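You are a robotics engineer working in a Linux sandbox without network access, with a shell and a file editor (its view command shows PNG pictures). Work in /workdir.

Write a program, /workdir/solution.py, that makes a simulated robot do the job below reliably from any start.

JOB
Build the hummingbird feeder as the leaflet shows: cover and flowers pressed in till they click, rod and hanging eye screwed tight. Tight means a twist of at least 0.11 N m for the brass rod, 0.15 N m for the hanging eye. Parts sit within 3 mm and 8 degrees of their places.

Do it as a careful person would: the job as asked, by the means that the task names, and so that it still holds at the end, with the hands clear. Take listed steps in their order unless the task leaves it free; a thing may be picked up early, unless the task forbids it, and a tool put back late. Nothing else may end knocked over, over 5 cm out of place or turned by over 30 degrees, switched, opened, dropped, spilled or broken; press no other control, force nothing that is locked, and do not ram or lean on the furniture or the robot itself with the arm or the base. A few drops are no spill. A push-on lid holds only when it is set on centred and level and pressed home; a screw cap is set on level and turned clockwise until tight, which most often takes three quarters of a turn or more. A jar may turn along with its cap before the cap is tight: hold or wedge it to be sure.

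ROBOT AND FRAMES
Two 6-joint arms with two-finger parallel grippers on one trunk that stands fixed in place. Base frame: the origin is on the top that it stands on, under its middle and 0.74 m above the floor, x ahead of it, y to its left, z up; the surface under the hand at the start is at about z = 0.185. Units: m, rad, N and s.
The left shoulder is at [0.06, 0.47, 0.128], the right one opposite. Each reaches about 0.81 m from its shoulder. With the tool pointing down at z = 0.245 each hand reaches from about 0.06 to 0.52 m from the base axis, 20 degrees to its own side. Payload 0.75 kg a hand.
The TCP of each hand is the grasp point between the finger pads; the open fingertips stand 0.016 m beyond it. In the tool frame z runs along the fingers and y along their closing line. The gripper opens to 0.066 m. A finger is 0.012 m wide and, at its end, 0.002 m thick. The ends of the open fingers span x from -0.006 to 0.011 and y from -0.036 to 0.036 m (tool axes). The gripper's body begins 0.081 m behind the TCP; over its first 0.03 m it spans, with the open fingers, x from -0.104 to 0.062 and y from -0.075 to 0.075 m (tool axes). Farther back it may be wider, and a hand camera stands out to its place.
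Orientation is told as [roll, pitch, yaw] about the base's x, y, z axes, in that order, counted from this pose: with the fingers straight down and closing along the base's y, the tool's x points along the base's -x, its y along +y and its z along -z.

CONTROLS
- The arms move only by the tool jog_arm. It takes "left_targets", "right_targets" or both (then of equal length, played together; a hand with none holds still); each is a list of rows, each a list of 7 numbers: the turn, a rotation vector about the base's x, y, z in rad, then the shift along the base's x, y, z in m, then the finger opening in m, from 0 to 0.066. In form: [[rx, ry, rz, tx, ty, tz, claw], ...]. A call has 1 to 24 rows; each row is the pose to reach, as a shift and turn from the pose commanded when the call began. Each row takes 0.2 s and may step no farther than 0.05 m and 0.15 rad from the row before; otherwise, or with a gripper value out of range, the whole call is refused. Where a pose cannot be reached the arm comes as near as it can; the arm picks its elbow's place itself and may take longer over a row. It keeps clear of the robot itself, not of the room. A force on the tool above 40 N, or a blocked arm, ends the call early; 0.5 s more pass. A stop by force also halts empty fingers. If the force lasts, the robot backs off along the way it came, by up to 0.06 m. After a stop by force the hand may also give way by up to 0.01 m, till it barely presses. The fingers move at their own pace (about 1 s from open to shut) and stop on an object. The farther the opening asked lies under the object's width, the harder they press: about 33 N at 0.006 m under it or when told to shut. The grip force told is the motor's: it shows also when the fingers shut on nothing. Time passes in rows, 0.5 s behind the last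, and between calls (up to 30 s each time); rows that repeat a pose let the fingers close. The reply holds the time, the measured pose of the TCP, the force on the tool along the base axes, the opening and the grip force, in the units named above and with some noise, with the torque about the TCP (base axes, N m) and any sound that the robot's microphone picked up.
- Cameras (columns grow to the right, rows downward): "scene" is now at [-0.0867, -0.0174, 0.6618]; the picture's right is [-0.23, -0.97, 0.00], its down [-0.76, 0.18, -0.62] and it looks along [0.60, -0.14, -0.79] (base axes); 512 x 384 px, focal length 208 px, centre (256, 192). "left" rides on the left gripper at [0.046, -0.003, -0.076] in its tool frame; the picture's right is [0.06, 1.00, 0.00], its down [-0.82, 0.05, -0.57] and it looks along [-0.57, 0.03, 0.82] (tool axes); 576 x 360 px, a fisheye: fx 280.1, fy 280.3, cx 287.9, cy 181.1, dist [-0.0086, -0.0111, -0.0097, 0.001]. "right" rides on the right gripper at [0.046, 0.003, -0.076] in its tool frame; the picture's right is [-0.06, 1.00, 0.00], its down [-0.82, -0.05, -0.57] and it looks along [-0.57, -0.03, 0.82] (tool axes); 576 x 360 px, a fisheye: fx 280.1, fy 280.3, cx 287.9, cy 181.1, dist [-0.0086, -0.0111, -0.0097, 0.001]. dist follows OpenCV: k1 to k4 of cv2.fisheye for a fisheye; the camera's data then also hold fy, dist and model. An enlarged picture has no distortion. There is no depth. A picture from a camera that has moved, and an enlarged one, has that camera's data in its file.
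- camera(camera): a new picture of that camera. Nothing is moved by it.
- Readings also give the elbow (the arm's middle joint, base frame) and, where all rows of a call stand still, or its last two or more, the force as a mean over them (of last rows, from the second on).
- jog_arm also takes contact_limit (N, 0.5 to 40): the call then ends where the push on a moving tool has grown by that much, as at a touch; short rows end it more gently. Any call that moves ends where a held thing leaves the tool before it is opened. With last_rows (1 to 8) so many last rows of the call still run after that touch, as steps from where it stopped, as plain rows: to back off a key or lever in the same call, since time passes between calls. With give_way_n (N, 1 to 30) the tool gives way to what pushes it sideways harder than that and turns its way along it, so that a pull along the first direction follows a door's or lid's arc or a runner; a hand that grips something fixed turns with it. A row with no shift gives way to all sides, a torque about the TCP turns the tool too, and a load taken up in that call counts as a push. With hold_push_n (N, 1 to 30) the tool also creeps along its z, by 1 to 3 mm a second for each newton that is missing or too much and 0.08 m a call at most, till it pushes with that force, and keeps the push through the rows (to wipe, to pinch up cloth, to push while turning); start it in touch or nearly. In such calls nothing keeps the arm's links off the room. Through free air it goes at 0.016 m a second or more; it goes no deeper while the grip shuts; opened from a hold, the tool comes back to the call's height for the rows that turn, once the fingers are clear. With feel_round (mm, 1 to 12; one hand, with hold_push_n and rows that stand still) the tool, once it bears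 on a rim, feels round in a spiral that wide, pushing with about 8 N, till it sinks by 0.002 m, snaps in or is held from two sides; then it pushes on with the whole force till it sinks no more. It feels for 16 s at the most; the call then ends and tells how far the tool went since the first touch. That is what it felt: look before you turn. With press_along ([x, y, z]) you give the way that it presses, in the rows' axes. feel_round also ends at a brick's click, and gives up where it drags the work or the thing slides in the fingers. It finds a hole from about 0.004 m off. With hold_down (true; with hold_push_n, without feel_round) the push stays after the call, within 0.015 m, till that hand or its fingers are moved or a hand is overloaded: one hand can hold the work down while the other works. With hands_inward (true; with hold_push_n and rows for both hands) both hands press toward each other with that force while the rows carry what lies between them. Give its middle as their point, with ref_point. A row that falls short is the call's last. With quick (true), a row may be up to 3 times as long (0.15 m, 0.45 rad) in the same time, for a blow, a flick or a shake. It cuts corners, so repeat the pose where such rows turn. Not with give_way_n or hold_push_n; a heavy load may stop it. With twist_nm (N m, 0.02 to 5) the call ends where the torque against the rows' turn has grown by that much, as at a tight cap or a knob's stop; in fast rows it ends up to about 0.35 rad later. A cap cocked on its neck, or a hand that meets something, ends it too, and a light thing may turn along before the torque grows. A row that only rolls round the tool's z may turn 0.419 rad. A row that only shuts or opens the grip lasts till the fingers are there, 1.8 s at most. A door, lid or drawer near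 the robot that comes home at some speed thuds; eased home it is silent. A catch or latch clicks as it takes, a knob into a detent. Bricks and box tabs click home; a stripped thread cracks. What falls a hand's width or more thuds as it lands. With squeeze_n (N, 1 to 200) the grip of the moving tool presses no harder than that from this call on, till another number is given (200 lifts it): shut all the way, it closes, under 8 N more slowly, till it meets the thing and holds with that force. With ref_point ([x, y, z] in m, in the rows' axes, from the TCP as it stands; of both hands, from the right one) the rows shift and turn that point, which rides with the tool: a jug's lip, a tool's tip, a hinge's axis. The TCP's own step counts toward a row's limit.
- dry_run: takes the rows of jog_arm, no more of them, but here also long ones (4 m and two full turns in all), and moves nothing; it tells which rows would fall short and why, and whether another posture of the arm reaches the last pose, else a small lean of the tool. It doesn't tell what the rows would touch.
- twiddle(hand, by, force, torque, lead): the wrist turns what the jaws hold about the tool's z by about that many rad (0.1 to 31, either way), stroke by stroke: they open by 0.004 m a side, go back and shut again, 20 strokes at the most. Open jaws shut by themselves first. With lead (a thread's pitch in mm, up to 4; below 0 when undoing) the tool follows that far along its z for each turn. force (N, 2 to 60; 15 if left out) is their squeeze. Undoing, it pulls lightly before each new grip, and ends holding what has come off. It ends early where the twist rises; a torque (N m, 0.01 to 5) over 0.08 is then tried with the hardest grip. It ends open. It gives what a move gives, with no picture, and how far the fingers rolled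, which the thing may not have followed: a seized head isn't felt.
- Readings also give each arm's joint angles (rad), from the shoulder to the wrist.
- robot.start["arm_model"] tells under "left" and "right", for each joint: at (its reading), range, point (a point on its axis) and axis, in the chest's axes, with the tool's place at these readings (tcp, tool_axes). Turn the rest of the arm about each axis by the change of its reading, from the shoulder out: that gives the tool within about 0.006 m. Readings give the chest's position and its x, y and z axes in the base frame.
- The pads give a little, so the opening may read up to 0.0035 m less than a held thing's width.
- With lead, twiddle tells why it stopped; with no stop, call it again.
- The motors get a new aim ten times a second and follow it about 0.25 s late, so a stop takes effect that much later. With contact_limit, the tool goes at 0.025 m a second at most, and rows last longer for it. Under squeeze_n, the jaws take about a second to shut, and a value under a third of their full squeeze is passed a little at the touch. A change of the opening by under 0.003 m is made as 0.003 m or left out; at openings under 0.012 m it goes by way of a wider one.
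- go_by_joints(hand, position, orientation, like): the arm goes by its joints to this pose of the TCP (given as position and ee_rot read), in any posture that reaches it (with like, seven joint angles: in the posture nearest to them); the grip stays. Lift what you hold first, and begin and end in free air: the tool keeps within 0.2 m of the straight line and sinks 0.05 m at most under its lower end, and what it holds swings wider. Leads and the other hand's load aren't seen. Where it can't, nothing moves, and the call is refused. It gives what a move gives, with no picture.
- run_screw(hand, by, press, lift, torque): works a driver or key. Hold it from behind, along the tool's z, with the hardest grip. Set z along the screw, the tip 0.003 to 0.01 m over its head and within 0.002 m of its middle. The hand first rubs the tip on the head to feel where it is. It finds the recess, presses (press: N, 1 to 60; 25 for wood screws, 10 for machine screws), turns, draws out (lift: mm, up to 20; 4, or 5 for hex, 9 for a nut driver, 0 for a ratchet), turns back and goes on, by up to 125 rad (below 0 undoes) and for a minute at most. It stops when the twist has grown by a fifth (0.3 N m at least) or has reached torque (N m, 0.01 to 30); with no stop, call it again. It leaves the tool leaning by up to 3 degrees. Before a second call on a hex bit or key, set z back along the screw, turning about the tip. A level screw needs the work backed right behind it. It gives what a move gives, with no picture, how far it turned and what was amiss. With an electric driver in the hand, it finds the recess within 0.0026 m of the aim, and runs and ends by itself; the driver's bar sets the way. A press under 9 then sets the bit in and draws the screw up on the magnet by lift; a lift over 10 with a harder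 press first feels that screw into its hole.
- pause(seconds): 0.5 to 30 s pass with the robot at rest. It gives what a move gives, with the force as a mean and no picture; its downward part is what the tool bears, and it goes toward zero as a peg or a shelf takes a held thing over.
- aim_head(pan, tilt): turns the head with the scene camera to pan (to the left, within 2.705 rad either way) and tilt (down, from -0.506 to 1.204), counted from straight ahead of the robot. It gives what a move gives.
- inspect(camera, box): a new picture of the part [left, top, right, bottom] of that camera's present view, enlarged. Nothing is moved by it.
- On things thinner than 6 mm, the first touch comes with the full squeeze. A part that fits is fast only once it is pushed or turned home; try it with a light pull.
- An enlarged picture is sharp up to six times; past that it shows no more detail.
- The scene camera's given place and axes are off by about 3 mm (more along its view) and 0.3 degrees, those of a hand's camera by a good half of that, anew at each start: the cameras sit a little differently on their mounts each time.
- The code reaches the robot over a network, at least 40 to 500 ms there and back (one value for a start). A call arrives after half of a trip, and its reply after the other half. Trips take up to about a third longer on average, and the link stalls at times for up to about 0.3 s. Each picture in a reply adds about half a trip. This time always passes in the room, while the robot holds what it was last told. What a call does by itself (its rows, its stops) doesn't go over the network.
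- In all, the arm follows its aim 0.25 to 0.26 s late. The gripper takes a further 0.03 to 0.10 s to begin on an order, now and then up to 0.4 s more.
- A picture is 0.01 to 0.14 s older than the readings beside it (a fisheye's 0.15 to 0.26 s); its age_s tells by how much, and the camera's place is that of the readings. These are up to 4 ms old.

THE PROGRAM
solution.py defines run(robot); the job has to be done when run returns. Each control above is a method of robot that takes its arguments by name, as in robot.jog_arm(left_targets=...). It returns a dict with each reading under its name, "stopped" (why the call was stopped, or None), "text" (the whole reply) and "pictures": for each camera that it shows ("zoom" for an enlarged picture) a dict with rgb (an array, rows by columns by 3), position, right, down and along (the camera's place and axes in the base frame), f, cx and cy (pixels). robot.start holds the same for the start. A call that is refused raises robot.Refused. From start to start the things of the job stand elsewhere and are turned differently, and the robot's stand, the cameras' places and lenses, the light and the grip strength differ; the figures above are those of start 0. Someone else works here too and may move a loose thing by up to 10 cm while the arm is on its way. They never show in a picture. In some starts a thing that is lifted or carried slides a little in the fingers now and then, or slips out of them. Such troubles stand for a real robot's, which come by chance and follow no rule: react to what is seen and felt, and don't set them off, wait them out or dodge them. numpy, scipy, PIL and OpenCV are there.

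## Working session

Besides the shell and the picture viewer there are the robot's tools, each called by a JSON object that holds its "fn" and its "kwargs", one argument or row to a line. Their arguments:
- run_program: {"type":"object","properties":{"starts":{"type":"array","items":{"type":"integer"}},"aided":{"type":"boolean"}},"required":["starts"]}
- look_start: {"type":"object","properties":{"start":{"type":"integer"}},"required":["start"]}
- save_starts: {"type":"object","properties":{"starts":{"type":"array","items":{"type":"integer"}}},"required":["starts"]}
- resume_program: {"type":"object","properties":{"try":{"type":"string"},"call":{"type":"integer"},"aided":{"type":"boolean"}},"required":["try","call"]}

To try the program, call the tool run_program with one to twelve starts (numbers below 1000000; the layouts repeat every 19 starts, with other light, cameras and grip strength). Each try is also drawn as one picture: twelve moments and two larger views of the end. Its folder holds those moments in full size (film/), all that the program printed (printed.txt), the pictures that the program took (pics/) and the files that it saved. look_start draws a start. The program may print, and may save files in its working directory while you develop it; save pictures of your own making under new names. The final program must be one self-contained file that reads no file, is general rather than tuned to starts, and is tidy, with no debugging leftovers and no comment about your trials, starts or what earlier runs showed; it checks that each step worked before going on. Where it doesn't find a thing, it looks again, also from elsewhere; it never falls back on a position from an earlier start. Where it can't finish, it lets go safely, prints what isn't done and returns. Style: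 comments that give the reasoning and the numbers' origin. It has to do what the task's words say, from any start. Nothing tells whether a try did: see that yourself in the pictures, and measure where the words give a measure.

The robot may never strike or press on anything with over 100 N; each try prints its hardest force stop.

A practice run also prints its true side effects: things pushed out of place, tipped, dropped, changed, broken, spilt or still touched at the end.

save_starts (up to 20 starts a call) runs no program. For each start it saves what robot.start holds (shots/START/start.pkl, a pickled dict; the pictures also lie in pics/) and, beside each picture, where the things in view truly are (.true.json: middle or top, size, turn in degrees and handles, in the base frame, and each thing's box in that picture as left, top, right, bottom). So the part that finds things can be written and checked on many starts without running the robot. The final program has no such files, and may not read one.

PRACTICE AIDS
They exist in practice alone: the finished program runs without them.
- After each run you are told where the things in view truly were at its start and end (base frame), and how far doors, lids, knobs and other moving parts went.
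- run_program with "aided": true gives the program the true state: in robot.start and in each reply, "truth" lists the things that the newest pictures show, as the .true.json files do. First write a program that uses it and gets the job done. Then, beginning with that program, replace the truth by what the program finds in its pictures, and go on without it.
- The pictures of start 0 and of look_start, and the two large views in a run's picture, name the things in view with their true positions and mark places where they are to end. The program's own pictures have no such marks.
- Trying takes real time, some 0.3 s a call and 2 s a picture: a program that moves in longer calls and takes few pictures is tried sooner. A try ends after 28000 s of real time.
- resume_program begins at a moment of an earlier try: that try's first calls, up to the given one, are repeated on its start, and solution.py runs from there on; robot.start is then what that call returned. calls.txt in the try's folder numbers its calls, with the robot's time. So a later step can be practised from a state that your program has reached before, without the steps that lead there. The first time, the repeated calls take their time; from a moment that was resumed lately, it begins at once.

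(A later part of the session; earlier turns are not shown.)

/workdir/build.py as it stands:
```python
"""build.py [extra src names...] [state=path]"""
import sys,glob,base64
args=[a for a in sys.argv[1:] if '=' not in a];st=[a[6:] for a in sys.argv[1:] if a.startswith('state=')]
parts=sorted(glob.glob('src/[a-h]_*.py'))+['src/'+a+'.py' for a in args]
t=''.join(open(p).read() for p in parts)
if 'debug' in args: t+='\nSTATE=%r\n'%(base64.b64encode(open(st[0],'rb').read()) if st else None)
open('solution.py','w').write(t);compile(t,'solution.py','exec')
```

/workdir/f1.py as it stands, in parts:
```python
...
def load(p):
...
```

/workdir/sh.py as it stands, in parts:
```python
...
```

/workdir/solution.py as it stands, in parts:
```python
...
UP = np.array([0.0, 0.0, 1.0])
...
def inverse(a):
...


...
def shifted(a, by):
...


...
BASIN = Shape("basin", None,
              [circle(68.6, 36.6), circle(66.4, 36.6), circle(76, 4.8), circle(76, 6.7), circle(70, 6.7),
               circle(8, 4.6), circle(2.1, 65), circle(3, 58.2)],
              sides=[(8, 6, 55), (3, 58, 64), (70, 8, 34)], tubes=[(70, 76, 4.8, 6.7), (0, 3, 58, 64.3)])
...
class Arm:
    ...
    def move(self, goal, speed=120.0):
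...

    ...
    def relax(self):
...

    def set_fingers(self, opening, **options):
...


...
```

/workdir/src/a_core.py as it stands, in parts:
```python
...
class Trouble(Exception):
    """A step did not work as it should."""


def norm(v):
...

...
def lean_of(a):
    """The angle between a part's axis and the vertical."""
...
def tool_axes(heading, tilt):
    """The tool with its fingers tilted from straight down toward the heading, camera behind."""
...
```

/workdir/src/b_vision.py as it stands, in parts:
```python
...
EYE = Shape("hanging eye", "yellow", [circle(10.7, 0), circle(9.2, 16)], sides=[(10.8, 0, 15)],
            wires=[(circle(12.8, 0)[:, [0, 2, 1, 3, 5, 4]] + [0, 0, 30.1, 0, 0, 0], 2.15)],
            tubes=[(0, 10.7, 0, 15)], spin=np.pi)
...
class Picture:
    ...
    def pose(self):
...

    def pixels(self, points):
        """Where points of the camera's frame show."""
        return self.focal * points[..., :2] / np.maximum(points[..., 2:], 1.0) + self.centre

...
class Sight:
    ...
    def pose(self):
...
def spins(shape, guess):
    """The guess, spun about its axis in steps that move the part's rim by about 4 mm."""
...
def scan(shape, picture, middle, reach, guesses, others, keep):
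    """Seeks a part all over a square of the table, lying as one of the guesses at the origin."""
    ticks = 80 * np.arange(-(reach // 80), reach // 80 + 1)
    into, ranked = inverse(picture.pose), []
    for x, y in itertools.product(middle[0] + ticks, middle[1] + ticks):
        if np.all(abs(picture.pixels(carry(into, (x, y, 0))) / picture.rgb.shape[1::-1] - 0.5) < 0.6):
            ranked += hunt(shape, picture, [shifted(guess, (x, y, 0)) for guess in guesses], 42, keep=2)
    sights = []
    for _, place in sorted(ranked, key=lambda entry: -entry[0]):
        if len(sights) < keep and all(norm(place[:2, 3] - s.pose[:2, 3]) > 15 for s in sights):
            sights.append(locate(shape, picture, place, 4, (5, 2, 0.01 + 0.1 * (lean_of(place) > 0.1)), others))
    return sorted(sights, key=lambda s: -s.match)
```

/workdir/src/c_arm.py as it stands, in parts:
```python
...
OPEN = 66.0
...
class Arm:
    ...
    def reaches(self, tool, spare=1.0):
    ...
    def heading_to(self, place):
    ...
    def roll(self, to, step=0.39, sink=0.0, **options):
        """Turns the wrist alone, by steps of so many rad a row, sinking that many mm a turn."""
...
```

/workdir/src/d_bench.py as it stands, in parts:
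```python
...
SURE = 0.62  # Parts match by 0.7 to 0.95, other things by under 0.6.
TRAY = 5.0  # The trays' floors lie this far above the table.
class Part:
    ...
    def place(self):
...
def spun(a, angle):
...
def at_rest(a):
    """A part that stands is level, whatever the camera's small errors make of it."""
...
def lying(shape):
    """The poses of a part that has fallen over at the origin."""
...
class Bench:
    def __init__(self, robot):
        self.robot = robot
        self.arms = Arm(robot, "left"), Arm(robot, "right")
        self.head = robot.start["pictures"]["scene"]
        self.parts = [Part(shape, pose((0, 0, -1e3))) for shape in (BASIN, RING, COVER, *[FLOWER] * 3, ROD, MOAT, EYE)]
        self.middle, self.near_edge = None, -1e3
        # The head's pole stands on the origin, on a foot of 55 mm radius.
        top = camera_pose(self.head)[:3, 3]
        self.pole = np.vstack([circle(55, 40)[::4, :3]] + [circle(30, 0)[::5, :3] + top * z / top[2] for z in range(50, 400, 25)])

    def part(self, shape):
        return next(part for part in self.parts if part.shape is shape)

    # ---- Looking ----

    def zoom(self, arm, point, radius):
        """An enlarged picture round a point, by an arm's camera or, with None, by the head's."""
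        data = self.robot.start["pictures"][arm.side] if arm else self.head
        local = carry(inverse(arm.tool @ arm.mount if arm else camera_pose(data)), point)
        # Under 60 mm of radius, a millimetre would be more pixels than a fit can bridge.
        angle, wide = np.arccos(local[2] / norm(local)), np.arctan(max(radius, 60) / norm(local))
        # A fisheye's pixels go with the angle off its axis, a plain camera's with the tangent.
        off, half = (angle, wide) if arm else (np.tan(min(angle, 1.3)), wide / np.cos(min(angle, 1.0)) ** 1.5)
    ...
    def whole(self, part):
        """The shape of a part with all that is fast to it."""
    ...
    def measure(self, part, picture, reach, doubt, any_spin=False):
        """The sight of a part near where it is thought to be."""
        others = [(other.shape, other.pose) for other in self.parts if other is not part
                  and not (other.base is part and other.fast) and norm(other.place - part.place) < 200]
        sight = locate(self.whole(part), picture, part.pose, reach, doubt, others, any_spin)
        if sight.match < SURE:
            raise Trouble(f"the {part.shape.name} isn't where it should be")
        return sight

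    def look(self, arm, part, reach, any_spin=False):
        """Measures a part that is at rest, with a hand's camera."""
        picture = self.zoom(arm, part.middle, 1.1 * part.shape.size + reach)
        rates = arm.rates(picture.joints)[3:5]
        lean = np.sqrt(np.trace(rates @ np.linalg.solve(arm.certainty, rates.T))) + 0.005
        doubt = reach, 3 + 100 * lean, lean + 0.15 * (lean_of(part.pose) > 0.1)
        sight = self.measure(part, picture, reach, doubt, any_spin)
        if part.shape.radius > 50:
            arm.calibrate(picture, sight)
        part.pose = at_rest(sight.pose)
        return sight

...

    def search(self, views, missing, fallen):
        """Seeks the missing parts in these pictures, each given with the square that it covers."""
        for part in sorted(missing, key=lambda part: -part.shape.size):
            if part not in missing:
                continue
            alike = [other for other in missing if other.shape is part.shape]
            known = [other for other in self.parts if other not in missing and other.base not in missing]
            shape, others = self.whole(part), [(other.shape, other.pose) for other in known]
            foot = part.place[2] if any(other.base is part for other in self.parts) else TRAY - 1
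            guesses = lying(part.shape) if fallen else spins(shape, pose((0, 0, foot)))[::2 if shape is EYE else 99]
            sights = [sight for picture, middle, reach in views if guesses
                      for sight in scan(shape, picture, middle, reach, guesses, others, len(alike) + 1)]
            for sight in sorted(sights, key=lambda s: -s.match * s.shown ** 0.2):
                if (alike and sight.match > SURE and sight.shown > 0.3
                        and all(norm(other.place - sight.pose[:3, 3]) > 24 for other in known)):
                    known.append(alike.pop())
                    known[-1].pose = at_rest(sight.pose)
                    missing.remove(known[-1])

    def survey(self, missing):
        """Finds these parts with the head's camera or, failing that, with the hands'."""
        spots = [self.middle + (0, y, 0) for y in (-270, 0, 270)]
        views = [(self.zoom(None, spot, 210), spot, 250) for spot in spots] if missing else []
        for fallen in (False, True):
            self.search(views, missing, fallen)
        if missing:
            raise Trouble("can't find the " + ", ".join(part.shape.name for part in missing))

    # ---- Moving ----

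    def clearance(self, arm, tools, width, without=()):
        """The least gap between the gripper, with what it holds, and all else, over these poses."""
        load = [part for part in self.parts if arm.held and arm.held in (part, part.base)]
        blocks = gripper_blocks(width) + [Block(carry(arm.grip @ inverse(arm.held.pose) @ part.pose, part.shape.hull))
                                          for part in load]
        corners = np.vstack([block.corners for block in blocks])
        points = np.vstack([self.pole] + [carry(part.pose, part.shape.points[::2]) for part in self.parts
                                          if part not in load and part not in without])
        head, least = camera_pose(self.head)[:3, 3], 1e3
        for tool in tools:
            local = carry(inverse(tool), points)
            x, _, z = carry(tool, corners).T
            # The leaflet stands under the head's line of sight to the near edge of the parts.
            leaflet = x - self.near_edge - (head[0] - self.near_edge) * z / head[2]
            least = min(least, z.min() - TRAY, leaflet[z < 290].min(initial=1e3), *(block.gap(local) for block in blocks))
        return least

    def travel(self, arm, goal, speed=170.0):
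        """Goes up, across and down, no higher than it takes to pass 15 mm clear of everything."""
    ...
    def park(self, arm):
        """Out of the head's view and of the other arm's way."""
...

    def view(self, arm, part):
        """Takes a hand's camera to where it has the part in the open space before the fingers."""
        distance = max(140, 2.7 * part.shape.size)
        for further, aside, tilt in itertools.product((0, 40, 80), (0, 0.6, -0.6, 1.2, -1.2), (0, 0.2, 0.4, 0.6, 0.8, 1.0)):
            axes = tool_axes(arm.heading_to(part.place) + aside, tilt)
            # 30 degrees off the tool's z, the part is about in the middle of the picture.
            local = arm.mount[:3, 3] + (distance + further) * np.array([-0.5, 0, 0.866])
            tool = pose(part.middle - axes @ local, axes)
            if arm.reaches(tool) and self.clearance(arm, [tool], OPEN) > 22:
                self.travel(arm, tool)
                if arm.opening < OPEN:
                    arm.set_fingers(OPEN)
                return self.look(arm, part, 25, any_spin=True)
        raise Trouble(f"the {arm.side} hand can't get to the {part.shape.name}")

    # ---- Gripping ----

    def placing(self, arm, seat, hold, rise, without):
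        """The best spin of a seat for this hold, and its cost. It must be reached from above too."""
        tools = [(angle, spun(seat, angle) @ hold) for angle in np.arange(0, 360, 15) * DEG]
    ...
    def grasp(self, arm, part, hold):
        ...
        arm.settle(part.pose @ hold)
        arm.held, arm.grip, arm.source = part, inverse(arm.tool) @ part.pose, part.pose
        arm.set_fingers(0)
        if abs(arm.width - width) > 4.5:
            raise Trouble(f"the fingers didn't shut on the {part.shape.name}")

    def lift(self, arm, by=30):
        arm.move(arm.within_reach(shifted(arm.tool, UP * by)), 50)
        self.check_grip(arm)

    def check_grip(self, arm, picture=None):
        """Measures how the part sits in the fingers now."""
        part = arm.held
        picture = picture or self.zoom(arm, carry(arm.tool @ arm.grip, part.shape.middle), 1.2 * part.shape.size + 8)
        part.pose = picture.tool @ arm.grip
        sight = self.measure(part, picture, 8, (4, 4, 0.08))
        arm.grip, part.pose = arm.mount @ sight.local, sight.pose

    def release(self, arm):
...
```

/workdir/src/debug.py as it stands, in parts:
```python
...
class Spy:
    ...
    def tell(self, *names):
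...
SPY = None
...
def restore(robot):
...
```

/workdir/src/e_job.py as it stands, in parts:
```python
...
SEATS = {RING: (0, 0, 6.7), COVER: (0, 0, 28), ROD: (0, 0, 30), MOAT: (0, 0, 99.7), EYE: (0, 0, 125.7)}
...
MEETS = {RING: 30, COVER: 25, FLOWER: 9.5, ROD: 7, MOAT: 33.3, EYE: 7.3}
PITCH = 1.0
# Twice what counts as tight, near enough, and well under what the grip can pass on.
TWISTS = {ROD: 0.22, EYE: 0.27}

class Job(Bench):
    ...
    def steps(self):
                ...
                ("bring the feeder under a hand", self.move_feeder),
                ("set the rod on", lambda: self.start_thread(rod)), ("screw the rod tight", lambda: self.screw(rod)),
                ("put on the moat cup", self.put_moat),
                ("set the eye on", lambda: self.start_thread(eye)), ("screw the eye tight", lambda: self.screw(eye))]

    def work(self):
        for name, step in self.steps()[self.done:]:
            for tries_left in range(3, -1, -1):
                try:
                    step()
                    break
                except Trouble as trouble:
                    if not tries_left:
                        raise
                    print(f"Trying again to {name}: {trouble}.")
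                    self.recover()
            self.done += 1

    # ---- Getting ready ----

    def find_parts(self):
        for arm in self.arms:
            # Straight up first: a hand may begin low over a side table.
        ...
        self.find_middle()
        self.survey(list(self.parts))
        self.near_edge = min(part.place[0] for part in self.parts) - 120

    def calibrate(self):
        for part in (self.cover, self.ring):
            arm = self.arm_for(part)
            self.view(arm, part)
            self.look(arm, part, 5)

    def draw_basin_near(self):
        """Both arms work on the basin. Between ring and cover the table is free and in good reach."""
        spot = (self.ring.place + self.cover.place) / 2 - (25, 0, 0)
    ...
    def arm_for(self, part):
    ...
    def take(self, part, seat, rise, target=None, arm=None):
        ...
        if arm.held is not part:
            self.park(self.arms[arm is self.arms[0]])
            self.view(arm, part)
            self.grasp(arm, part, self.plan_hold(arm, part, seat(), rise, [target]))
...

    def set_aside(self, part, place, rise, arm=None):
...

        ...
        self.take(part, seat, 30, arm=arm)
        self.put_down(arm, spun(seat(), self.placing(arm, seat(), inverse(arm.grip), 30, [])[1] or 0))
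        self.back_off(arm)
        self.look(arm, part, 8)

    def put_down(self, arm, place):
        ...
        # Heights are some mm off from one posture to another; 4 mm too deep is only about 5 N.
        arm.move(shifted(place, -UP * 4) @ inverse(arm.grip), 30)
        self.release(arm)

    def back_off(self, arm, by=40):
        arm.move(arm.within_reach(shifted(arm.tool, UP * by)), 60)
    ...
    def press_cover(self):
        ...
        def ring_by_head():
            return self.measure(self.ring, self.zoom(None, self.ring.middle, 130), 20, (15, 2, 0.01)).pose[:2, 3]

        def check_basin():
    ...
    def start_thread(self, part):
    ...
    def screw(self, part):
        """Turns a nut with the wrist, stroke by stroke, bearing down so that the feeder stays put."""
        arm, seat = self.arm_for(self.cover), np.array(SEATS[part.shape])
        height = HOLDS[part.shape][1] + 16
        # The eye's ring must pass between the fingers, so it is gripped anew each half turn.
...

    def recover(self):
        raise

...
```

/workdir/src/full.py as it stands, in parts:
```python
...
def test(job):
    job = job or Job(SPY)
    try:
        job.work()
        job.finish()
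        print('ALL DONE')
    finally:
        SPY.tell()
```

```bash
cd /workdir; python3 - <<'E'
import re
p='src/d_bench.py';t=open(p).read()
a=t.index('    def search(self, views, missing, fallen):');b=t.index('    # ---- Moving ----')
t=t[:a]+'''    def search(self, views, fallen=False):
        """Seeks the missing parts in these pictures, each given with the square that it covers."""
        for part in sorted(self.missing, key=lambda part: -part.shape.size):
            alike = [other for other in self.missing if other.shape is part.shape]
            if alike[:1] != [part]:
                continue
            shape, others = self.whole(part), [(other.shape, other.pose) for other in self.known]
            foot = part.place[2] if any(other.base is part for other in self.parts) else TRAY
            guesses = lying(part.shape) if fallen else [pose((0, 0, foot))]
            if shape is EYE and not fallen:
                guesses = spins(EYE, guesses[0])[::2]
            sights = [sight for picture, middle, reach in views if guesses
                      for sight in scan(shape, picture, middle, reach, guesses, others, len(alike) + 1)]
            for sight in sorted(sights, key=lambda s: -s.match * s.shown ** 0.2):
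                if (alike and sight.match > SURE and sight.shown > 0.5
                        and all(norm(other.place - sight.pose[:3, 3]) > 24 for other in self.known)):
                    alike[-1].pose = at_rest(sight.pose)
                    self.missing.remove(alike.pop())

    def search_by_head(self):
        if self.missing:
            spots = [self.middle + (0, y, 0) for y in (-270, 0, 270)]
            self.search([(self.zoom(None, spot, 210), spot, 250) for spot in spots])

    def search_by_hands(self):
        """Small parts, and fallen ones, show better from near by. Each hand sweeps its own side."""
        for arm, side in zip(self.arms, (1, -1)):
            if self.missing and not arm.held:
                self.park(self.other(arm))
                middle = self.middle + (0, 220 * side, 0)
                self.face(arm, middle + (20, 0, 0), 320)
                views = []
                for x, y in itertools.product((90, -90), (0, -160, 160)):
                    if self.missing:
                        views.append((self.zoom(arm, middle + (x, y, 0), 135), middle + (x, y, 0), 80))
                        self.search(views[-1:])
                self.search(views, fallen=True)
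        if self.missing:
            raise Trouble("can't find the " + ", ".join(part.shape.name for part in self.missing))

'''+t[b:]
t=t.replace('''        self.middle, self.near_edge = None, -1e3
''','''        self.missing = list(self.parts)
        self.middle, self.near_edge, self.attempt = None, -1e3, 0
''')
t=t.replace('''    # ---- Looking ----
''','''    def other(self, arm):
        return self.arms[arm is self.arms[0]]

    @property
    def known(self):
        return [part for part in self.parts if part not in self.missing and part.base not in self.missing]

    # ---- Looking ----
''')
t=t.replace('''for other in self.parts if other is not part
                  and not''','''for other in self.known if other is not part
                  and not''')
t=t.replace('''            raise Trouble(f"the {part.shape.name} isn't where it should be")
''','''            raise Trouble(f"the {part.shape.name} isn't where it should be", part)
''')
t=t.replace('''        rates = arm.rates(picture.joints)[3:5]
        lean = np.sqrt(np.trace(rates @ np.linalg.solve(arm.certainty, rates.T))) + 0.005
        doubt = reach, 3 + 100 * lean, lean + 0.15 * (lean_of(part.pose) > 0.1)
        sight = self.measure(part, picture, reach, doubt, any_spin)
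''','''        sight = self.measure(part, picture, reach, picture.doubt(part.pose, reach), any_spin)
''')
t=t.replace('''for part in self.parts
                                          if part not in load and part not in without])
''','''for part in self.known
                                          if part not in load and part not in without])
        # A part that is missing may stand anywhere.
        floor = TRAY + max((part.shape.height for part in self.missing), default=0)
''')
t=t.replace('z.min() - TRAY, leaflet','z.min() - floor, leaflet')
a=t.index('    def view(self, arm, part):');b=t.index('    # ---- Gripping ----')
t=t[:a]+'''    def face(self, arm, point, distance):
        """Takes a hand's camera to where it has a point in the open space before the fingers.
        Each new attempt at a step looks from another side."""
        sides = np.roll((0, 0.5, -0.5, 1.0, -1.0), -self.attempt)
        for further, aside, tilt in itertools.product((0, 40, 80, 140), sides, (0, 0.2, 0.4, 0.6, 0.8, 1.0)):
            axes = tool_axes(arm.heading_to(point) + aside, tilt)
            # 30 degrees off the tool's z, the point is about in the middle of the picture.
            tool = pose(point - axes @ (arm.mount[:3, 3] + (distance + further) * np.array([-0.5, 0, 0.866])), axes)
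            if arm.reaches(tool) and self.clearance(arm, [tool], OPEN) > 22:
                arm.opening = OPEN
                return self.travel(arm, tool)
        raise Trouble(f"the {arm.side} hand can't get near enough to look")

    def view(self, arm, part):
        if part in self.missing:
            raise Trouble(f"the {part.shape.name} hasn't been found")
        self.park(self.other(arm))
        self.face(arm, part.middle, max(140, 2.7 * part.shape.size))
        self.look(arm, part, 25, any_spin=True)

'''+t[b:]
open(p,'w').write(t)

p='src/a_core.py';t=open(p).read()
t=t.replace('''    """A step did not work as it should."""
''','''    """A step did not work as it should. lost is a part that has to be sought again."""

    def __init__(self, text, lost=None):
        super().__init__(text)
        self.lost = lost
''')
open(p,'w').write(t)

p='src/b_vision.py';t=open(p).read()
t=t.replace('''    def pixels(self, points):
''','''    def doubt(self, place, across):
        """How far a resting part may seem off its place: across, in height (mm), in lean (rad)."""
        lean = 0.005
        if self.arm:
            rates = self.arm.rates(self.joints)[3:5]
            lean += np.sqrt(np.trace(rates @ np.linalg.solve(self.arm.certainty, rates.T)))
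        return across, 3 + 100 * lean, lean + 0.15 * (lean_of(place) > 0.1)

    def pixels(self, points):
''')
t=t.replace("(5, 2, 0.01 + 0.1 * (lean_of(place) > 0.1))","picture.doubt(place, 5)")
open(p,'w').write(t)

p='src/e_job.py';t=open(p).read()
t=t.replace('''        self.survey(list(self.parts))
        self.near_edge = min(part.place[0] for part in self.parts) - 120
''','''        self.search_by_head()
        self.near_edge = min([self.middle[0] - 60] + [part.place[0] for part in self.known]) - 120
''')
t=t.replace('''            self.look(arm, part, 5)

    def draw_basin''','''            self.look(arm, part, 5)
        self.search_by_hands()

    def draw_basin''')
t=t.replace("for part in (self.cover, self.ring):\n            arm","for part in (self.ring, self.cover):\n            arm")
t=t.replace("            self.park(self.arms[arm is self.arms[0]])\n","").replace("        self.park(self.arms[arm is self.arms[0]])\n","")
open(p,'w').write(t)
E
python3 build.py debug full; grep -n "park(" src/e_job.py
```

```text
54:            self.park(arm)
283:            self.park(arm)
```

{"fn": "run_program", "kwargs": {
  "starts": [19],
  "aided": true
}}

```text
start 19: the program crashed; ended at 137 s after 93 calls; force stops 0; side effects: hum cover is still touched; picture: runs/027_start19/film.png
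truly, at the start (base frame, m): nectar basin middle [0.46, -0.089, 0.033], turned -67.0 degrees; perch ring middle [0.421, -0.327, 0.02], turned 91.0 degrees; ant moat cup middle [0.585, -0.264, 0.018], turned 91.0 degrees; feeder cover middle [0.431, 0.142, 0.02], turned 90.0 degrees; flower port middle [0.591, 0.084, 0.019], turned 90.0 degrees; flower port middle [0.591, 0.144, 0.019], turned 90.0 degrees; flower port middle [0.624, 0.245, 0.017], turned -80.0 degrees; brass rod middle [0.589, -0.336, 0.057], turned 91.0 degrees; hanging eye middle [0.59, -0.396, 0.029], turned 91.0 degrees; feeder leaflet middle [0.18, -0.06, 0.133], turned 90.0 degrees; flower tray middle [0.471, 0.143, 0.009], turned 90.0 degrees; perch tray middle [0.471, -0.326, 0.007], turned 91.0 degrees
truly, at the end (base frame, m): nectar basin middle [0.403, -0.091, 0.033], turned -66.0 degrees; perch ring middle [0.404, -0.092, 0.021], turned 137.0 degrees; ant moat cup middle [0.585, -0.264, 0.018], turned 91.0 degrees; feeder cover middle [0.403, -0.091, 0.086], turned 75.0 degrees; flower port middle [0.591, 0.084, 0.019], turned 90.0 degrees; flower port middle [0.591, 0.144, 0.019], turned 90.0 degrees; flower port middle [0.624, 0.245, 0.017], turned -80.0 degrees; brass rod middle [0.589, -0.336, 0.057], turned 91.0 degrees; hanging eye middle [0.59, -0.396, 0.029], turned 91.0 degrees; feeder leaflet middle [0.18, -0.06, 0.133], turned 90.0 degrees; flower tray middle [0.471, 0.143, 0.009], turned 90.0 degrees; perch tray middle [0.471, -0.326, 0.007], turned 91.0 degrees; breakfast plate middle [0.255, -0.83, 0.196], turned 180.0 degrees
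3 t 111.6
 [76] measure basin by left m0.86 s0.67 at [404.5 -89.9   3. ] moved [5.7 2.4 3.3] [-0.  -0.1  0. ]
 [77] measure basin by left m0.89 s0.72 at [404.6 -88.9   2.7] moved [-0.3  0.5 -0.2] [-0.  0.  0.]
 [78] measure perch ring by head m0.75 s0.57 at [397.5 -91.5   6.1] moved [-7.  -2.6 -3.3] [ 0.4  0.  -1.8]
 [80] measure cover by left m0.89 s0.95 at [432.2 144.6   6.3] moved [ 0.2  0.6 -0.1] [0.  0.1 0.4]
 [82] measure cover by left m0.77 s0.76 at [432.9 144.9   6.7] moved [0.6 0.2 0.4] [-0.  -0.2  0.3]
   86 grasp l tilt30 [428.6 149.9  38.6] [ 20.4 -20.5] F [-4.  1.  4.] Tz 0.12 roll 0.203 w 32.7 | 432 144 5 y91.0 t0
 [88] measure cover by left m0.92 s0.38 at [435.  147.7  37.5] moved [ 1.1 -0.3  1.1] [-0.6 -0.2  0.3]
 [92] measure cover by left m0.87 s0.35 at [404.7 -88.7  74.3] moved [-0. -0. -0.] [-0.  0. -0.]
 [93] measure perch ring by head m0.70 s0.57 at [395.3 -90.6   8.9] moved [-9.3 -1.7 -0.5] [ 0.2  0.4 -1.4]
Trying again to press on the cover: the basin has been moved.
   true nectar basin [403.  -91.    0.5] yaw -66.0 tilt 0
   true perch ring [404. -92.   6.] yaw 137.0 tilt 0
   true ant moat cup [ 585. -264.    5.] yaw 91.0 tilt 0
   true feeder cover [403. -91.  71.] yaw 75.0 tilt 1
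   true flower port [591.   84.    7.5] yaw 90.0 tilt 0
   true flower port [591.  144.    7.5] yaw 90.0 tilt 0
   true flower port [624.  245.    5.5] yaw -80.0 tilt 0
   true brass rod [ 589.  -336.     5.5] yaw 91.0 tilt 0
   true hanging eye [ 590. -396.    5.] yaw 91.0 tilt 0
Traceback (most recent call last):
  File "solution.py", line 1381, in run
    test(restore(robot))
    ~~~~^^^^^^^^^^^^^^^^
  File "solution.py", line 1413, in test
    job.work()
    ~~~~~~~~^^
  File "solution.py", line 1046, in work
    self.recover()
    ~~~~~~~~~~~~^^
  File "solution.py", line 1040, in work
    step()
    ~~~~^^
  File "solution.py", line 1395, in go
    step()
    ~~~~^^
  File "solution.py", line 1208, in press_cover
    goal = self.bring(arm, self.basin, seat, check_basin)
  File "solution.py", line 1403, in g
    r = f(self, *a, **k)
  File "solution.py", line 1131, in bring
    blind()
    ~~~~~^^
  File "solution.py", line 1204, in check_basin
    raise Trouble("the basin has been moved")
<run_path>.Trouble: the basin has been moved
```

```bash
cd /workdir; head -70 runs/027_start19/printed.txt | cut -c1-200; python3 sh.py 027 450 078 093 092
```

```text
## 0 find the parts call 0 t 0.0
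== 0 at call 11
## 1 calibrate the arms call 11 t 7.6
 [13] measure perch ring by right m0.81 s0.83 at [ 417.2 -312.9    5.2] moved [ 3.5 14.7  2. ] [ 3.7  0.6 -4.6]
 [14] measure perch ring by right m0.91 s0.83 at [ 418.4 -326.3    5.2] moved [ 0.2 -0.5  1.3] [ 0.2 -0.  -0.3]
 [17] measure cover by left m0.91 s0.94 at [425.4 143.7   4. ] moved [ 0.1  0.9 -0.3] [-1.   2.9  1.6]
 [18] measure cover by left m0.92 s0.94 at [432.  144.    6.5] moved [0.1 0.2 0.3] [-0.   0.1  0.1]
== 1 at call 21
## 2 draw the basin near call 21 t 48.0
 [24] measure basin by right m0.93 s0.90 at [456.  -87.8  -0.1] moved [ 3.6  1.1 -0. ] [ 0.1 -0.1 -0. ]
 [26] measure basin by right m0.92 s0.76 at [457.  -88.9  -1.2] moved [ 0.9 -0.5 -1. ] [ 0.1 -0.3  0. ]
   33 grasp r tilt1 [456.8 -89.9  53.6] [-0.5 -0.1] F [-10.  -8.   2.] Tz -0.05 roll -0.020 w 14.9 | 461 -90 0 y-67.0 t0
 [35] measure basin by right m0.96 s0.43 at [454.2 -92.9  22.6] moved [0.6 0.5 0.9] [ 0.4 -0.2 -0. ]
 [37] measure basin by right m0.95 s0.43 at [400.3 -90.1  27.4] moved [-0.  0. -0.] [ 0. -0.  0.]
 [42] measure basin by right m0.95 s0.63 at [398.8 -91.    0.2] moved [-0.4 -0.2  0.4] [ 0.1 -0.1  0. ]
== 2 at call 42
## 3 put on the perch ring call 42 t 74.3
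 [44] measure perch ring by right m0.89 s0.90 at [ 418.3 -328.9    4.9] moved [ 0.  -2.3 -0.3] [0.1 0.1 0.2]
 [46] measure perch ring by right m0.91 s0.65 at [ 418.  -327.7    4.7] moved [-0.3  0.8 -0.3] [0.2 0.  2.2]
   55 grasp r tilt0 [ 419.3 -423.6   38. ] [ 0.2 -0.3] F [14.  1. -1.] Tz -0.04 roll 0.098 w 5.6 | 411 -327 5 y96.0 t0
 [57] measure perch ring by right m0.86 s0.45 at [ 406.4 -328.6   34.5] moved [-9.2 -0.4  0.9] [-0.1 -0.3  2. ]
 [60] measure perch ring by right m0.85 s0.45 at [397.8 -91.8  54.9] moved [ 0.3  0.1 -0.4] [-0.3  0.  -0.2]
 [60] measure basin by right m0.94 s0.61 at [398.9 -91.5  -0.3] moved [ 0.2 -0.4 -0.4] [-0.2 -0.3  0. ]
   66 bring r tilt1 [ 469.5 -155.6   72.9] [1.1 0.6] F [22. 15.  1.] Tz 0.07 roll -0.102 w 5.6 | 403 -90 39 y137.0 t1 | 403 -90 0 y-66.0 t0
   67 lower r tilt1 [ 470.5 -155.2   64.7] [0.3 0.5] F [-17. -12.  -1.] Tz -0.01 roll -0.106 w 5.6 | 404 -90 31 y137.0 t0 | 403 -90 0 y-66.0 t0
   68 lower r tilt0 [ 468.6 -156.8   50.8] [-0.   0.3] F [4. 3. 5.] Tz -0.04 roll -0.107 w 5.6 | 402 -92 18 y137.0 t0 | 403 -91 0 y-66.0 t0
   69 lower r tilt0 [ 470.9 -157.2   39.1] [0.3 0.1] F [6. 5. 9.] Tz 0.05 roll -0.103 w 5.6 | 404 -92 6 y137.0 t0 | 403 -91 0 y-66.0 t0
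 [73] measure perch ring by right m0.76 s0.52 at [399.2 -92.4   6.2] moved [-0.8  0.2 -0.5] [ 0.2 -0.1  3.5]
 [73] measure basin by right m0.90 s0.53 at [398.8 -92.3  -0.2] moved [-0.1 -0.8  0. ] [-0.1 -0.1  0. ]
== 3 at call 73
## 4 press on the cover call 73 t 111.6
 [76] measure basin by left m0.86 s0.67 at [404.5 -89.9   3. ] moved [5.7 2.4 3.3] [-0.  -0.1  0. ]
 [77] measure basin by left m0.89 s0.72 at [404.6 -88.9   2.7] moved [-0.3  0.5 -0.2] [-0.  0.  0.]
 [78] measure perch ring by head m0.75 s0.57 at [397.5 -91.5   6.1] moved [-7.  -2.6 -3.3] [ 0.4  0.  -1.8]
 [80] measure cover by left m0.89 s0.95 at [432.2 144.6   6.3] moved [ 0.2  0.6 -0.1] [0.  0.1 0.4]
 [82] measure cover by left m0.77 s0.76 at [432.9 144.9   6.7] moved [0.6 0.2 0.4] [-0.  -0.2  0.3]
   86 grasp l tilt30 [428.6 149.9  38.6] [ 20.4 -20.5] F [-4.  1.  4.] Tz 0.12 roll 0.203 w 32.7 | 432 144 5 y91.0 t0
 [88] measure cover by left m0.92 s0.38 at [435.  147.7  37.5] moved [ 1.1 -0.3  1.1] [-0.6 -0.2  0.3]
 [92] measure cover by left m0.87 s0.35 at [404.7 -88.7  74.3] moved [-0. -0. -0.] [-0.  0. -0.]
 [93] measure perch ring by head m0.70 s0.57 at [395.3 -90.6   8.9] moved [-9.3 -1.7 -0.5] [ 0.2  0.4 -1.4]
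Trying again to press on the cover: the basin has been moved.
   true nectar basin [403.  -91.    0.5] yaw -66.0 tilt 0
   true perch ring [404. -92.   6.] yaw 137.0 tilt 0
   true ant moat cup [ 585. -264.    5.] yaw 91.0 tilt 0
   true feeder cover [403. -91.  71.] yaw 75.0 tilt 1
   true flower port [591.   84.    7.5] yaw 90.0 tilt 0
   true flower port [591.  144.    7.5] yaw 90.0 tilt 0
   true flower port [624.  245.    5.5] yaw -80.0 tilt 0
   true brass rod [ 589.  -336.     5.5] yaw 91.0 tilt 0
   true hanging eye [ 590. -396.    5.] yaw 91.0 tilt 0
Traceback (most recent call last):
  File "solution.py", line 1381, in run
    test(restore(robot))
    ~~~~^^^^^^^^^^^^^^^^
  File "solution.py", line 1413, in test
    job.work()
    ~~~~~~~~^^
  File "solution.py", line 1046, in work
    self.recover()
    ~~~~~~~~~~~~^^
  File "solution.py", line 1040, in work
    step()
    ~~~~^^
  File "solution.py", line 1395, in go
    step()
    ~~~~^^
```

View /workdir/tmp/a.png

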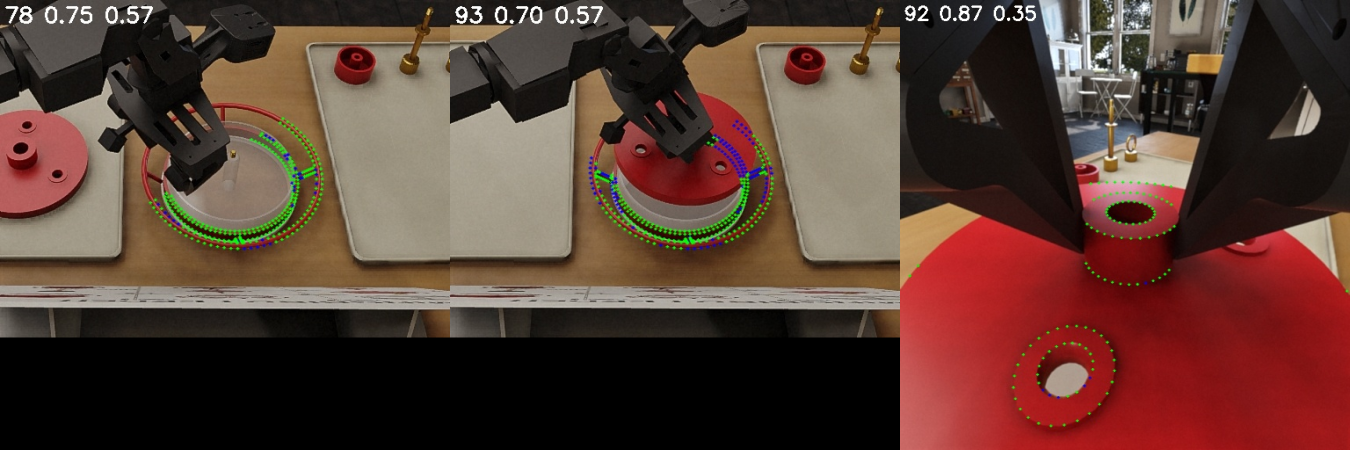

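```bash
cd /workdir; python3 - <<'E'
p='src/e_job.py';t=open(p).read()
a=t.index('    def work(self):');b=t.index('    # ---- Getting ready')
t=t[:a]+'''    def work(self):
        for name, step in self.steps()[self.done:]:
            trouble = None
            for self.attempt in range(ATTEMPTS):
                try:
                    if trouble:
                        self.recover(getattr(trouble, "lost", None))
                    step()
                    break
                except (Trouble, self.robot.Refused) as error:
                    print(f"Trying to {name}: {error}.")
                    trouble = error
            else:
                return
            self.done += 1

'''+t[b:]
t=t.replace('PITCH = 1.0\n','PITCH = 1.0\nATTEMPTS = 5\n')
t=t.replace('''            return self.measure(self.ring, self.zoom(None, self.ring.middle, 130), 20, (15, 2, 0.01)).pose[:2, 3]
''','''            # Held to its height, so that both fits are off by the same.
            return self.measure(self.ring, self.zoom(None, self.ring.middle, 130), 20, (15, 0.02, 0.0002)).pose[:2, 3]
''')
t=t.replace('''raise Trouble("the basin has been moved")''','''raise Trouble("the basin has been moved", self.basin)''')
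a=t.index('    def recover(self):');
t=t[:a]+'''    def get_clear(self, arm, keep):
        """Takes a hand away from the work. What it holds waits over where it came from, if it may
        be kept and still sits well in the fingers; else it is put back there."""
        arm.relax()
        part = arm.held
        if part and arm.width < 2.5:
            arm.held = None
            self.lose(part)
        if not arm.held:
            arm.set_fingers(max(arm.width + 16, 46))
        if arm.tool[2, 3] < 240:
            self.back_off(arm)
        if arm.held:
            self.travel(arm, shifted(arm.source, UP * 30) @ inverse(arm.grip), 120)
            try:
                self.check_grip(arm, reach=20)
            except Trouble:
                keep = False
            if keep:
                return
            self.let_down(arm, arm.source)
            self.lose(part)
        self.park(arm)

    def lose(self, part):
        while part.base and (part.fast or part.shape is BASIN):
            part = part.base
        part.local, part.base = part.pose, None
        if part not in self.missing and all(arm.held is not part for arm in self.arms):
            self.missing.append(part)

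    def recover(self, lost):
        for arm in self.arms:
            self.get_clear(arm, keep=self.attempt < 3 and not self.missing)
        if lost:
            self.lose(lost)
        if self.middle is not None:
            self.search_by_head()
            self.search_by_hands()

    def finish(self):
        for arm in self.arms:
            try:
                self.get_clear(arm, keep=False)
            except (Trouble, self.robot.Refused) as error:
                print(f"The {arm.side} hand can't get clear: {error}.")
        left = [name for name, _ in self.steps()[self.done:]]
        print("Not done: " + "; ".join(left) + "." if left else "The feeder is built.")


def run(robot):
    job = Job(robot)
    job.work()
    job.finish()
'''
t=t.replace('''        self.put_down(arm, spun(seat(), self.placing(arm, seat(), inverse(arm.grip), 30, [])[1] or 0))
        self.back_off(arm)
''','''        self.put_down(arm, spun(seat(), self.placing(arm, seat(), inverse(arm.grip), 30, [])[1] or 0))
''')
t=t.replace('''        self.check_grip(arm)
        # Heights are''','''        self.check_grip(arm)
        self.let_down(arm, place)

    def let_down(self, arm, place):
        # Heights are''')
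t=t.replace('''        arm.move(shifted(place, -UP * 4) @ inverse(arm.grip), 30)
        self.release(arm)
''','''        arm.move(shifted(place, -UP * 4) @ inverse(arm.grip), 30)
        self.release(arm)
        self.back_off(arm)
''')
t=t.replace('''                ("set the rod on", lambda: self.start_thread(rod)), ("screw the rod tight", lambda: self.screw(rod)),
                ("put on the moat cup", self.put_moat),
                ("set the eye on", lambda: self.start_thread(eye)), ("screw the eye tight", lambda: self.screw(eye))]''','''                ("set the rod on", lambda: self.start_thread(rod)), ("screw the rod tight", lambda: self.screw(rod)),
                ("put on the moat cup", self.put_moat),
                ("set the eye on", lambda: self.start_thread(eye)), ("screw the eye tight", lambda: self.screw(eye))]''')
t=t.replace('''        arm, seat = self.arm_for(self.cover), np.array(SEATS[part.shape])
        height =''','''        if not part.base:
            self.start_thread(part)
        arm, seat = self.arm_for(self.cover), np.array(SEATS[part.shape])
        height =''')
t=t.replace('''raise Trouble(f"the fingers didn't shut on the {part.shape.name}")''','''raise Trouble(f"the fingers didn't shut on the {part.shape.name}", part)''')
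open(p,'w').write(t)

p='src/d_bench.py';t=open(p).read()
t=t.replace('''        arm.held, arm.grip, arm.source = part, inverse(arm.tool) @ part.pose, part.pose
        arm.set_fingers(0)
        if abs(arm.width - width) > 4.5:
            raise Trouble(f"the fingers didn't shut on the {part.shape.name}")
''','''        arm.grip, arm.source = inverse(arm.tool) @ part.pose, part.pose
        arm.set_fingers(0)
        if abs(arm.width - width) > 4.5:
            raise Trouble(f"the fingers didn't shut on the {part.shape.name}", part)
        arm.held = part
''')
t=t.replace('def check_grip(self, arm, picture=None):','def check_grip(self, arm, picture=None, reach=8):')
t=t.replace('1.2 * part.shape.size + 8)','1.2 * part.shape.size + reach)').replace('self.measure(part, picture, 8, (4, 4, 0.08))','self.measure(part, picture, reach, (reach / 2, reach / 2, reach / 100))')
open(p,'w').write(t)
p='src/full.py';t=open(p).read()
t=t.replace("        print('ALL DONE')\n","").replace("    job = job or Job(SPY)\n","    job = job or Job(SPY)\n    job.attempt = 0\n")
t+='''
_recover = Job.recover
def recover(self, lost):
    if STOP_AT_TROUBLE: raise SystemError('stop at trouble')
    print('!! recover', lost and lost.shape.name, 'call', SPY.n); SPY.tell()
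    _recover(self, lost)
Job.recover = recover
'''
open(p,'w').write(t)
p='build.py';t=open(p).read()
t=t.replace("if '=' not in a]","if '=' not in a and a!='stop']")
t=t.replace("open('solution.py'","if 'debug' in args: t+='STOP_AT_TROUBLE=%r\\n'%('stop' in sys.argv)\nopen('solution.py'")
open(p,'w').write(t)
p='src/debug.py';t=open(p).read()
t=t.replace("""        test(restore(robot))
    finally:""","""        test(restore(robot))
    except SystemError as e:
        print(e)
    finally:""")
open(p,'w').write(t)
p='src/full.py';t=open(p).read()
t=t.replace("""    try:
        job.work()
        job.finish()
    finally:
        SPY.tell()
""","""    job.work()
    job.finish()
""").replace("call', SPY.n); SPY.tell()","call', SPY.n)")
open(p,'w').write(t)
E
python3 build.py debug full stop state=runs/027_start19/state_3.bin
```

```text
(no output)
```

{"fn": "resume_program", "kwargs": {
  "try": "027_start19",
  "call": 73,
  "aided": true
}}

```text
start 19: the program ran to its end; ended at 198 s after 71 calls; force stops 1, the hardest at 40 N; side effects: hum flower0 is still touched; picture: runs/028_start19/film.png
truly, at the start (base frame, m): nectar basin middle [0.46, -0.089, 0.033], turned -67.0 degrees; perch ring middle [0.421, -0.327, 0.02], turned 91.0 degrees; ant moat cup middle [0.585, -0.264, 0.018], turned 91.0 degrees; feeder cover middle [0.431, 0.142, 0.02], turned 90.0 degrees; flower port middle [0.591, 0.084, 0.019], turned 90.0 degrees; flower port middle [0.591, 0.144, 0.019], turned 90.0 degrees; flower port middle [0.624, 0.245, 0.017], turned -80.0 degrees; brass rod middle [0.589, -0.336, 0.057], turned 91.0 degrees; hanging eye middle [0.59, -0.396, 0.029], turned 91.0 degrees; feeder leaflet middle [0.18, -0.06, 0.133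], turned 90.0 degrees; flower tray middle [0.471, 0.143, 0.009], turned 90.0 degrees; perch tray middle [0.471, -0.326, 0.007], turned 91.0 degrees
truly, at the end (base frame, m): nectar basin middle [0.402, -0.088, 0.033], turned -66.0 degrees; perch ring middle [0.403, -0.089, 0.021], turned 137.0 degrees; ant moat cup middle [0.585, -0.264, 0.018], turned 91.0 degrees; feeder cover middle [0.402, -0.088, 0.043], turned 76.0 degrees; flower port middle [0.449, -0.1, 0.047], turned 91.0 degrees; flower port middle [0.59, 0.144, 0.019], turned 90.0 degrees; flower port middle [0.623, 0.245, 0.017], turned -80.0 degrees; brass rod middle [0.589, -0.336, 0.057], turned 91.0 degrees; hanging eye middle [0.59, -0.396, 0.029], turned 91.0 degrees; perch tray middle [0.471, -0.326, 0.007], turned 91.0 degrees; flower tray middle [0.47, 0.143, 0.009], turned 90.0 degrees; feeder leaflet middle [0.18, -0.06, 0.133], turned 90.0 degrees; breakfast plate middle [0.255, -0.83, 0.196], turned 180.0 degrees
.7 | 431 143 5 y90.0 t0
 [94] measure cover by left m0.91 s0.40 at [431.9 147.5  35.1] moved [ 0.8 -0.8  0.6] [-0.5 -0.6  0.5]
 [98] measure cover by left m0.86 s0.35 at [404.3 -88.8  77.4] moved [-0.1  0.   0. ] [-0.   0.  -0.1]
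 [99] measure perch ring by head m0.81 s0.60 at [395.6 -91.2   9.2] moved [-8.8 -2.  -0. ] [ 0.  -0.  -0.1]
   103 bring l tilt28 [401.7 -84.5  92.7] [ 12.8 -24. ] F [-12.  19.  -5.] Tz 0.07 roll 0.079 w 32.7 | 402 -90 56 y75.0 t1 | 403 -91 0 y-66.0 t0
   104 lower l tilt29 [400.2 -82.8  72.7] [ 13.4 -24.1] F [ 6. -9.  3.] Tz -0.06 roll 0.062 w 32.7 | 401 -89 36 y76.0 t1 | 402 -89 0 y-66.0 t0
   106 lower l tilt30 [402.7 -84.9  65.3] [ 13.7 -24.7] F [  8. -14.  12.] Tz 0.04 roll 0.074 w 32.5 | 404 -91 29 y76.0 t0 | 404 -90 0 y-66.0 t0
   [111] jog_arm None ['heard: snap']
   111 press l tilt29 [402.8 -84.5  64.3] [ 13.7 -24.5] F [ 3. -7. 23.] Tz -0.01 roll 0.077 w 32.5 | 404 -90 28 y76.0 t0 | 404 -90 -0 y-66.0 t0
== 4 at call 115
## 5 press in a flower call 115 t 162.5
 [117] measure flower by left m0.80 s1.00 at [591.7  85.9  10.1] moved [1.7 2.8 0.7] [0.  0.  0.2]
 [119] measure flower by left m0.83 s1.00 at [592.4  86.   10.6] moved [0.7 0.1 0.5] [-0.3 -0.1  0.2]
   122 grasp l tilt38 [588.4  91.3  37.6] [ 17.9 -30.2] F [ 3. -1.  6.] Tz -0.19 roll 0.803 w 27.4
 [124] measure flower by left m0.87 s0.79 at [591.6  84.9  36.4] moved [ 1.4 -1.   1.4] [-0.5 -0.8  0.1]
 [128] measure flower by left m0.81 s0.79 at [450.2 -98.6  69.4] moved [-0.1  0.4  0.1] [0.3 0.  0.5]
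 [128] measure cover by left m0.80 s0.41 at [403.5 -85.3  31.6] moved [-0.5  1.  -0.3] [-0.2  0.1  1.2]
   131 bring l tilt38 [445.2 -90.3  75.7] [ 17.6 -30.4] F [ 12. -19.  -3.] Tz -0.06 roll 0.139 w 27.4 | 402 -88 0 y-66.0 t0
   133 lower l tilt37 [445.4 -90.7  65. ] [ 17.6 -29.8] F [-8. 10.  3.] Tz 0.02 roll 0.128 w 27.4 | 402 -88 0 y-66.0 t0
   [143] jog_arm stopped in row 2 (left hand): the force on the tool passed its limit at 40 N (the readings are from after the stop); the commanded pose is now the measured one ['stops so far: 1, the hardest at 40 N', 'stopped in row 2 (left hand): the force on the tool passed its limit at 40 N (the readings are from after the stop); the commanded pose is now the measured one']
   143 press l tilt37 [446.4 -91.3  64.5] [ 17.4 -29.9] F [-4.  6. -1.] Tz -0.01 roll 0.132 w 27.4 | 402 -88 0 y-66.0 t0
   [144] jog_arm None ['stops so far: 1, the hardest at 40 N']
Trying to press in a flower: the flower didn't click.
stop at trouble
```

```bash
cd /workdir; ls runs | tail -3; python3 - <<'E'
import pickle,numpy as np
np.set_printoptions(linewidth=200,suppress=True,precision=1)
for e in pickle.load(open('runs/028_start19/log.pkl','rb')):
    if e[1]=='jog_arm' and e[0]>=129:
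        r=e[3];T=[t for t in r['truth'] if t['name'] in('flower port','feeder cover') and t['centre'][0]<0.5]
        print(e[0],np.array(r['left_position'])*1000,np.array(r['left_contact_force']),[(np.array(t['centre'])*1000,t['yaw'],t.get('tilt')) for t in T])
E
ls runs/028_start19/film; python3 sh.py 028 576 128
```

```text
026_start19
027_start19
028_start19
129 [448.6 -84.6  67.8] [ 19.8 -27.   -1.1] [(array([402., -88.,  43.]), 76.0, 0), (array([448., -98.,  52.]), 91.0, 1)]
130 [448.7 -84.8  69.8] [ 19.7 -25.6  -0.2] [(array([402., -88.,  43.]), 76.0, 0), (array([448., -98.,  54.]), 90.0, 0)]
131 [448.9 -85.5  71.9] [ 12.3 -18.8  -3.1] [(array([402., -88.,  43.]), 76.0, 0), (array([448., -99.,  56.]), 90.0, 1)]
132 [449.8 -86.6  67.2] [-4.9  9.6  4.8] [(array([402., -88.,  43.]), 76.0, 0), (array([ 449., -100.,   52.]), 91.0, 0)]
133 [449.1 -85.8  61.1] [-8.5 10.3  3.2] [(array([402., -88.,  43.]), 76.0, 0), (array([448., -99.,  45.]), 91.0, 1)]
134 [449.2 -85.6  60.9] [-14.   17.9   3. ] [(array([402., -88.,  43.]), 76.0, 0), (array([448., -99.,  45.]), 91.0, 1)]
135 [449.4 -85.8  60.7] [-13.1  17.2   7.4] [(array([402., -88.,  43.]), 76.0, 0), (array([449., -99.,  45.]), 90.0, 1)]
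136 [450.1 -86.2  60.4] [-1.5  3.3 13.4] [(array([402., -88.,  43.]), 76.0, 0), (array([449., -99.,  45.]), 90.0, 1)]
137 [450.  -86.   60.4] [-9.9 12.4 14.2] [(array([402., -88.,  43.]), 76.0, 0), (array([449., -99.,  45.]), 90.0, 1)]
138 [450.  -86.2  60.3] [-10.9  12.7  16.3] [(array([402., -88.,  43.]), 76.0, 0), (array([449., -99.,  45.]), 90.0, 1)]
139 [450.2 -86.3  60.2] [  9.9 -13.2  27.8] [(array([402., -88.,  43.]), 76.0, 0), (array([449., -99.,  45.]), 90.0, 1)]
140 [450.3 -86.3  60.2] [-8.5  9.2 21.5] [(array([402., -88.,  43.]), 76.0, 0), (array([ 449., -100.,   44.]), 90.0, 1)]
141 [450.3 -86.2  60.1] [-0.8 -0.4 26.9] [(array([402., -88.,  43.]), 76.0, 0), (array([449., -99.,  44.]), 91.0, 1)]
142 [450.3 -86.2  60. ] [-1.5  0.5 31.3] [(array([402., -88.,  43.]), 76.0, 0), (array([449., -99.,  44.]), 91.0, 1)]
143 [450.1 -86.4  60.7] [-4.4  6.  -1.2] [(array([402., -88.,  43.]), 76.0, 0), (array([ 449., -100.,   45.]), 91.0, 1)]
144 [450.  -86.1  62.8] [ 1.9 -2.7 -3.7] [(array([402., -88.,  43.]), 76.0, 0), (array([ 449., -100.,   47.]), 91.0, 1)]
00_0s.png
01_40s.png
02_52s.png
03_70s.png
04_83s.png
05_96s.png
06_108s.png
07_122s.png
08_137s.png
09_161s.png
10_181s.png
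11_198s.png
```

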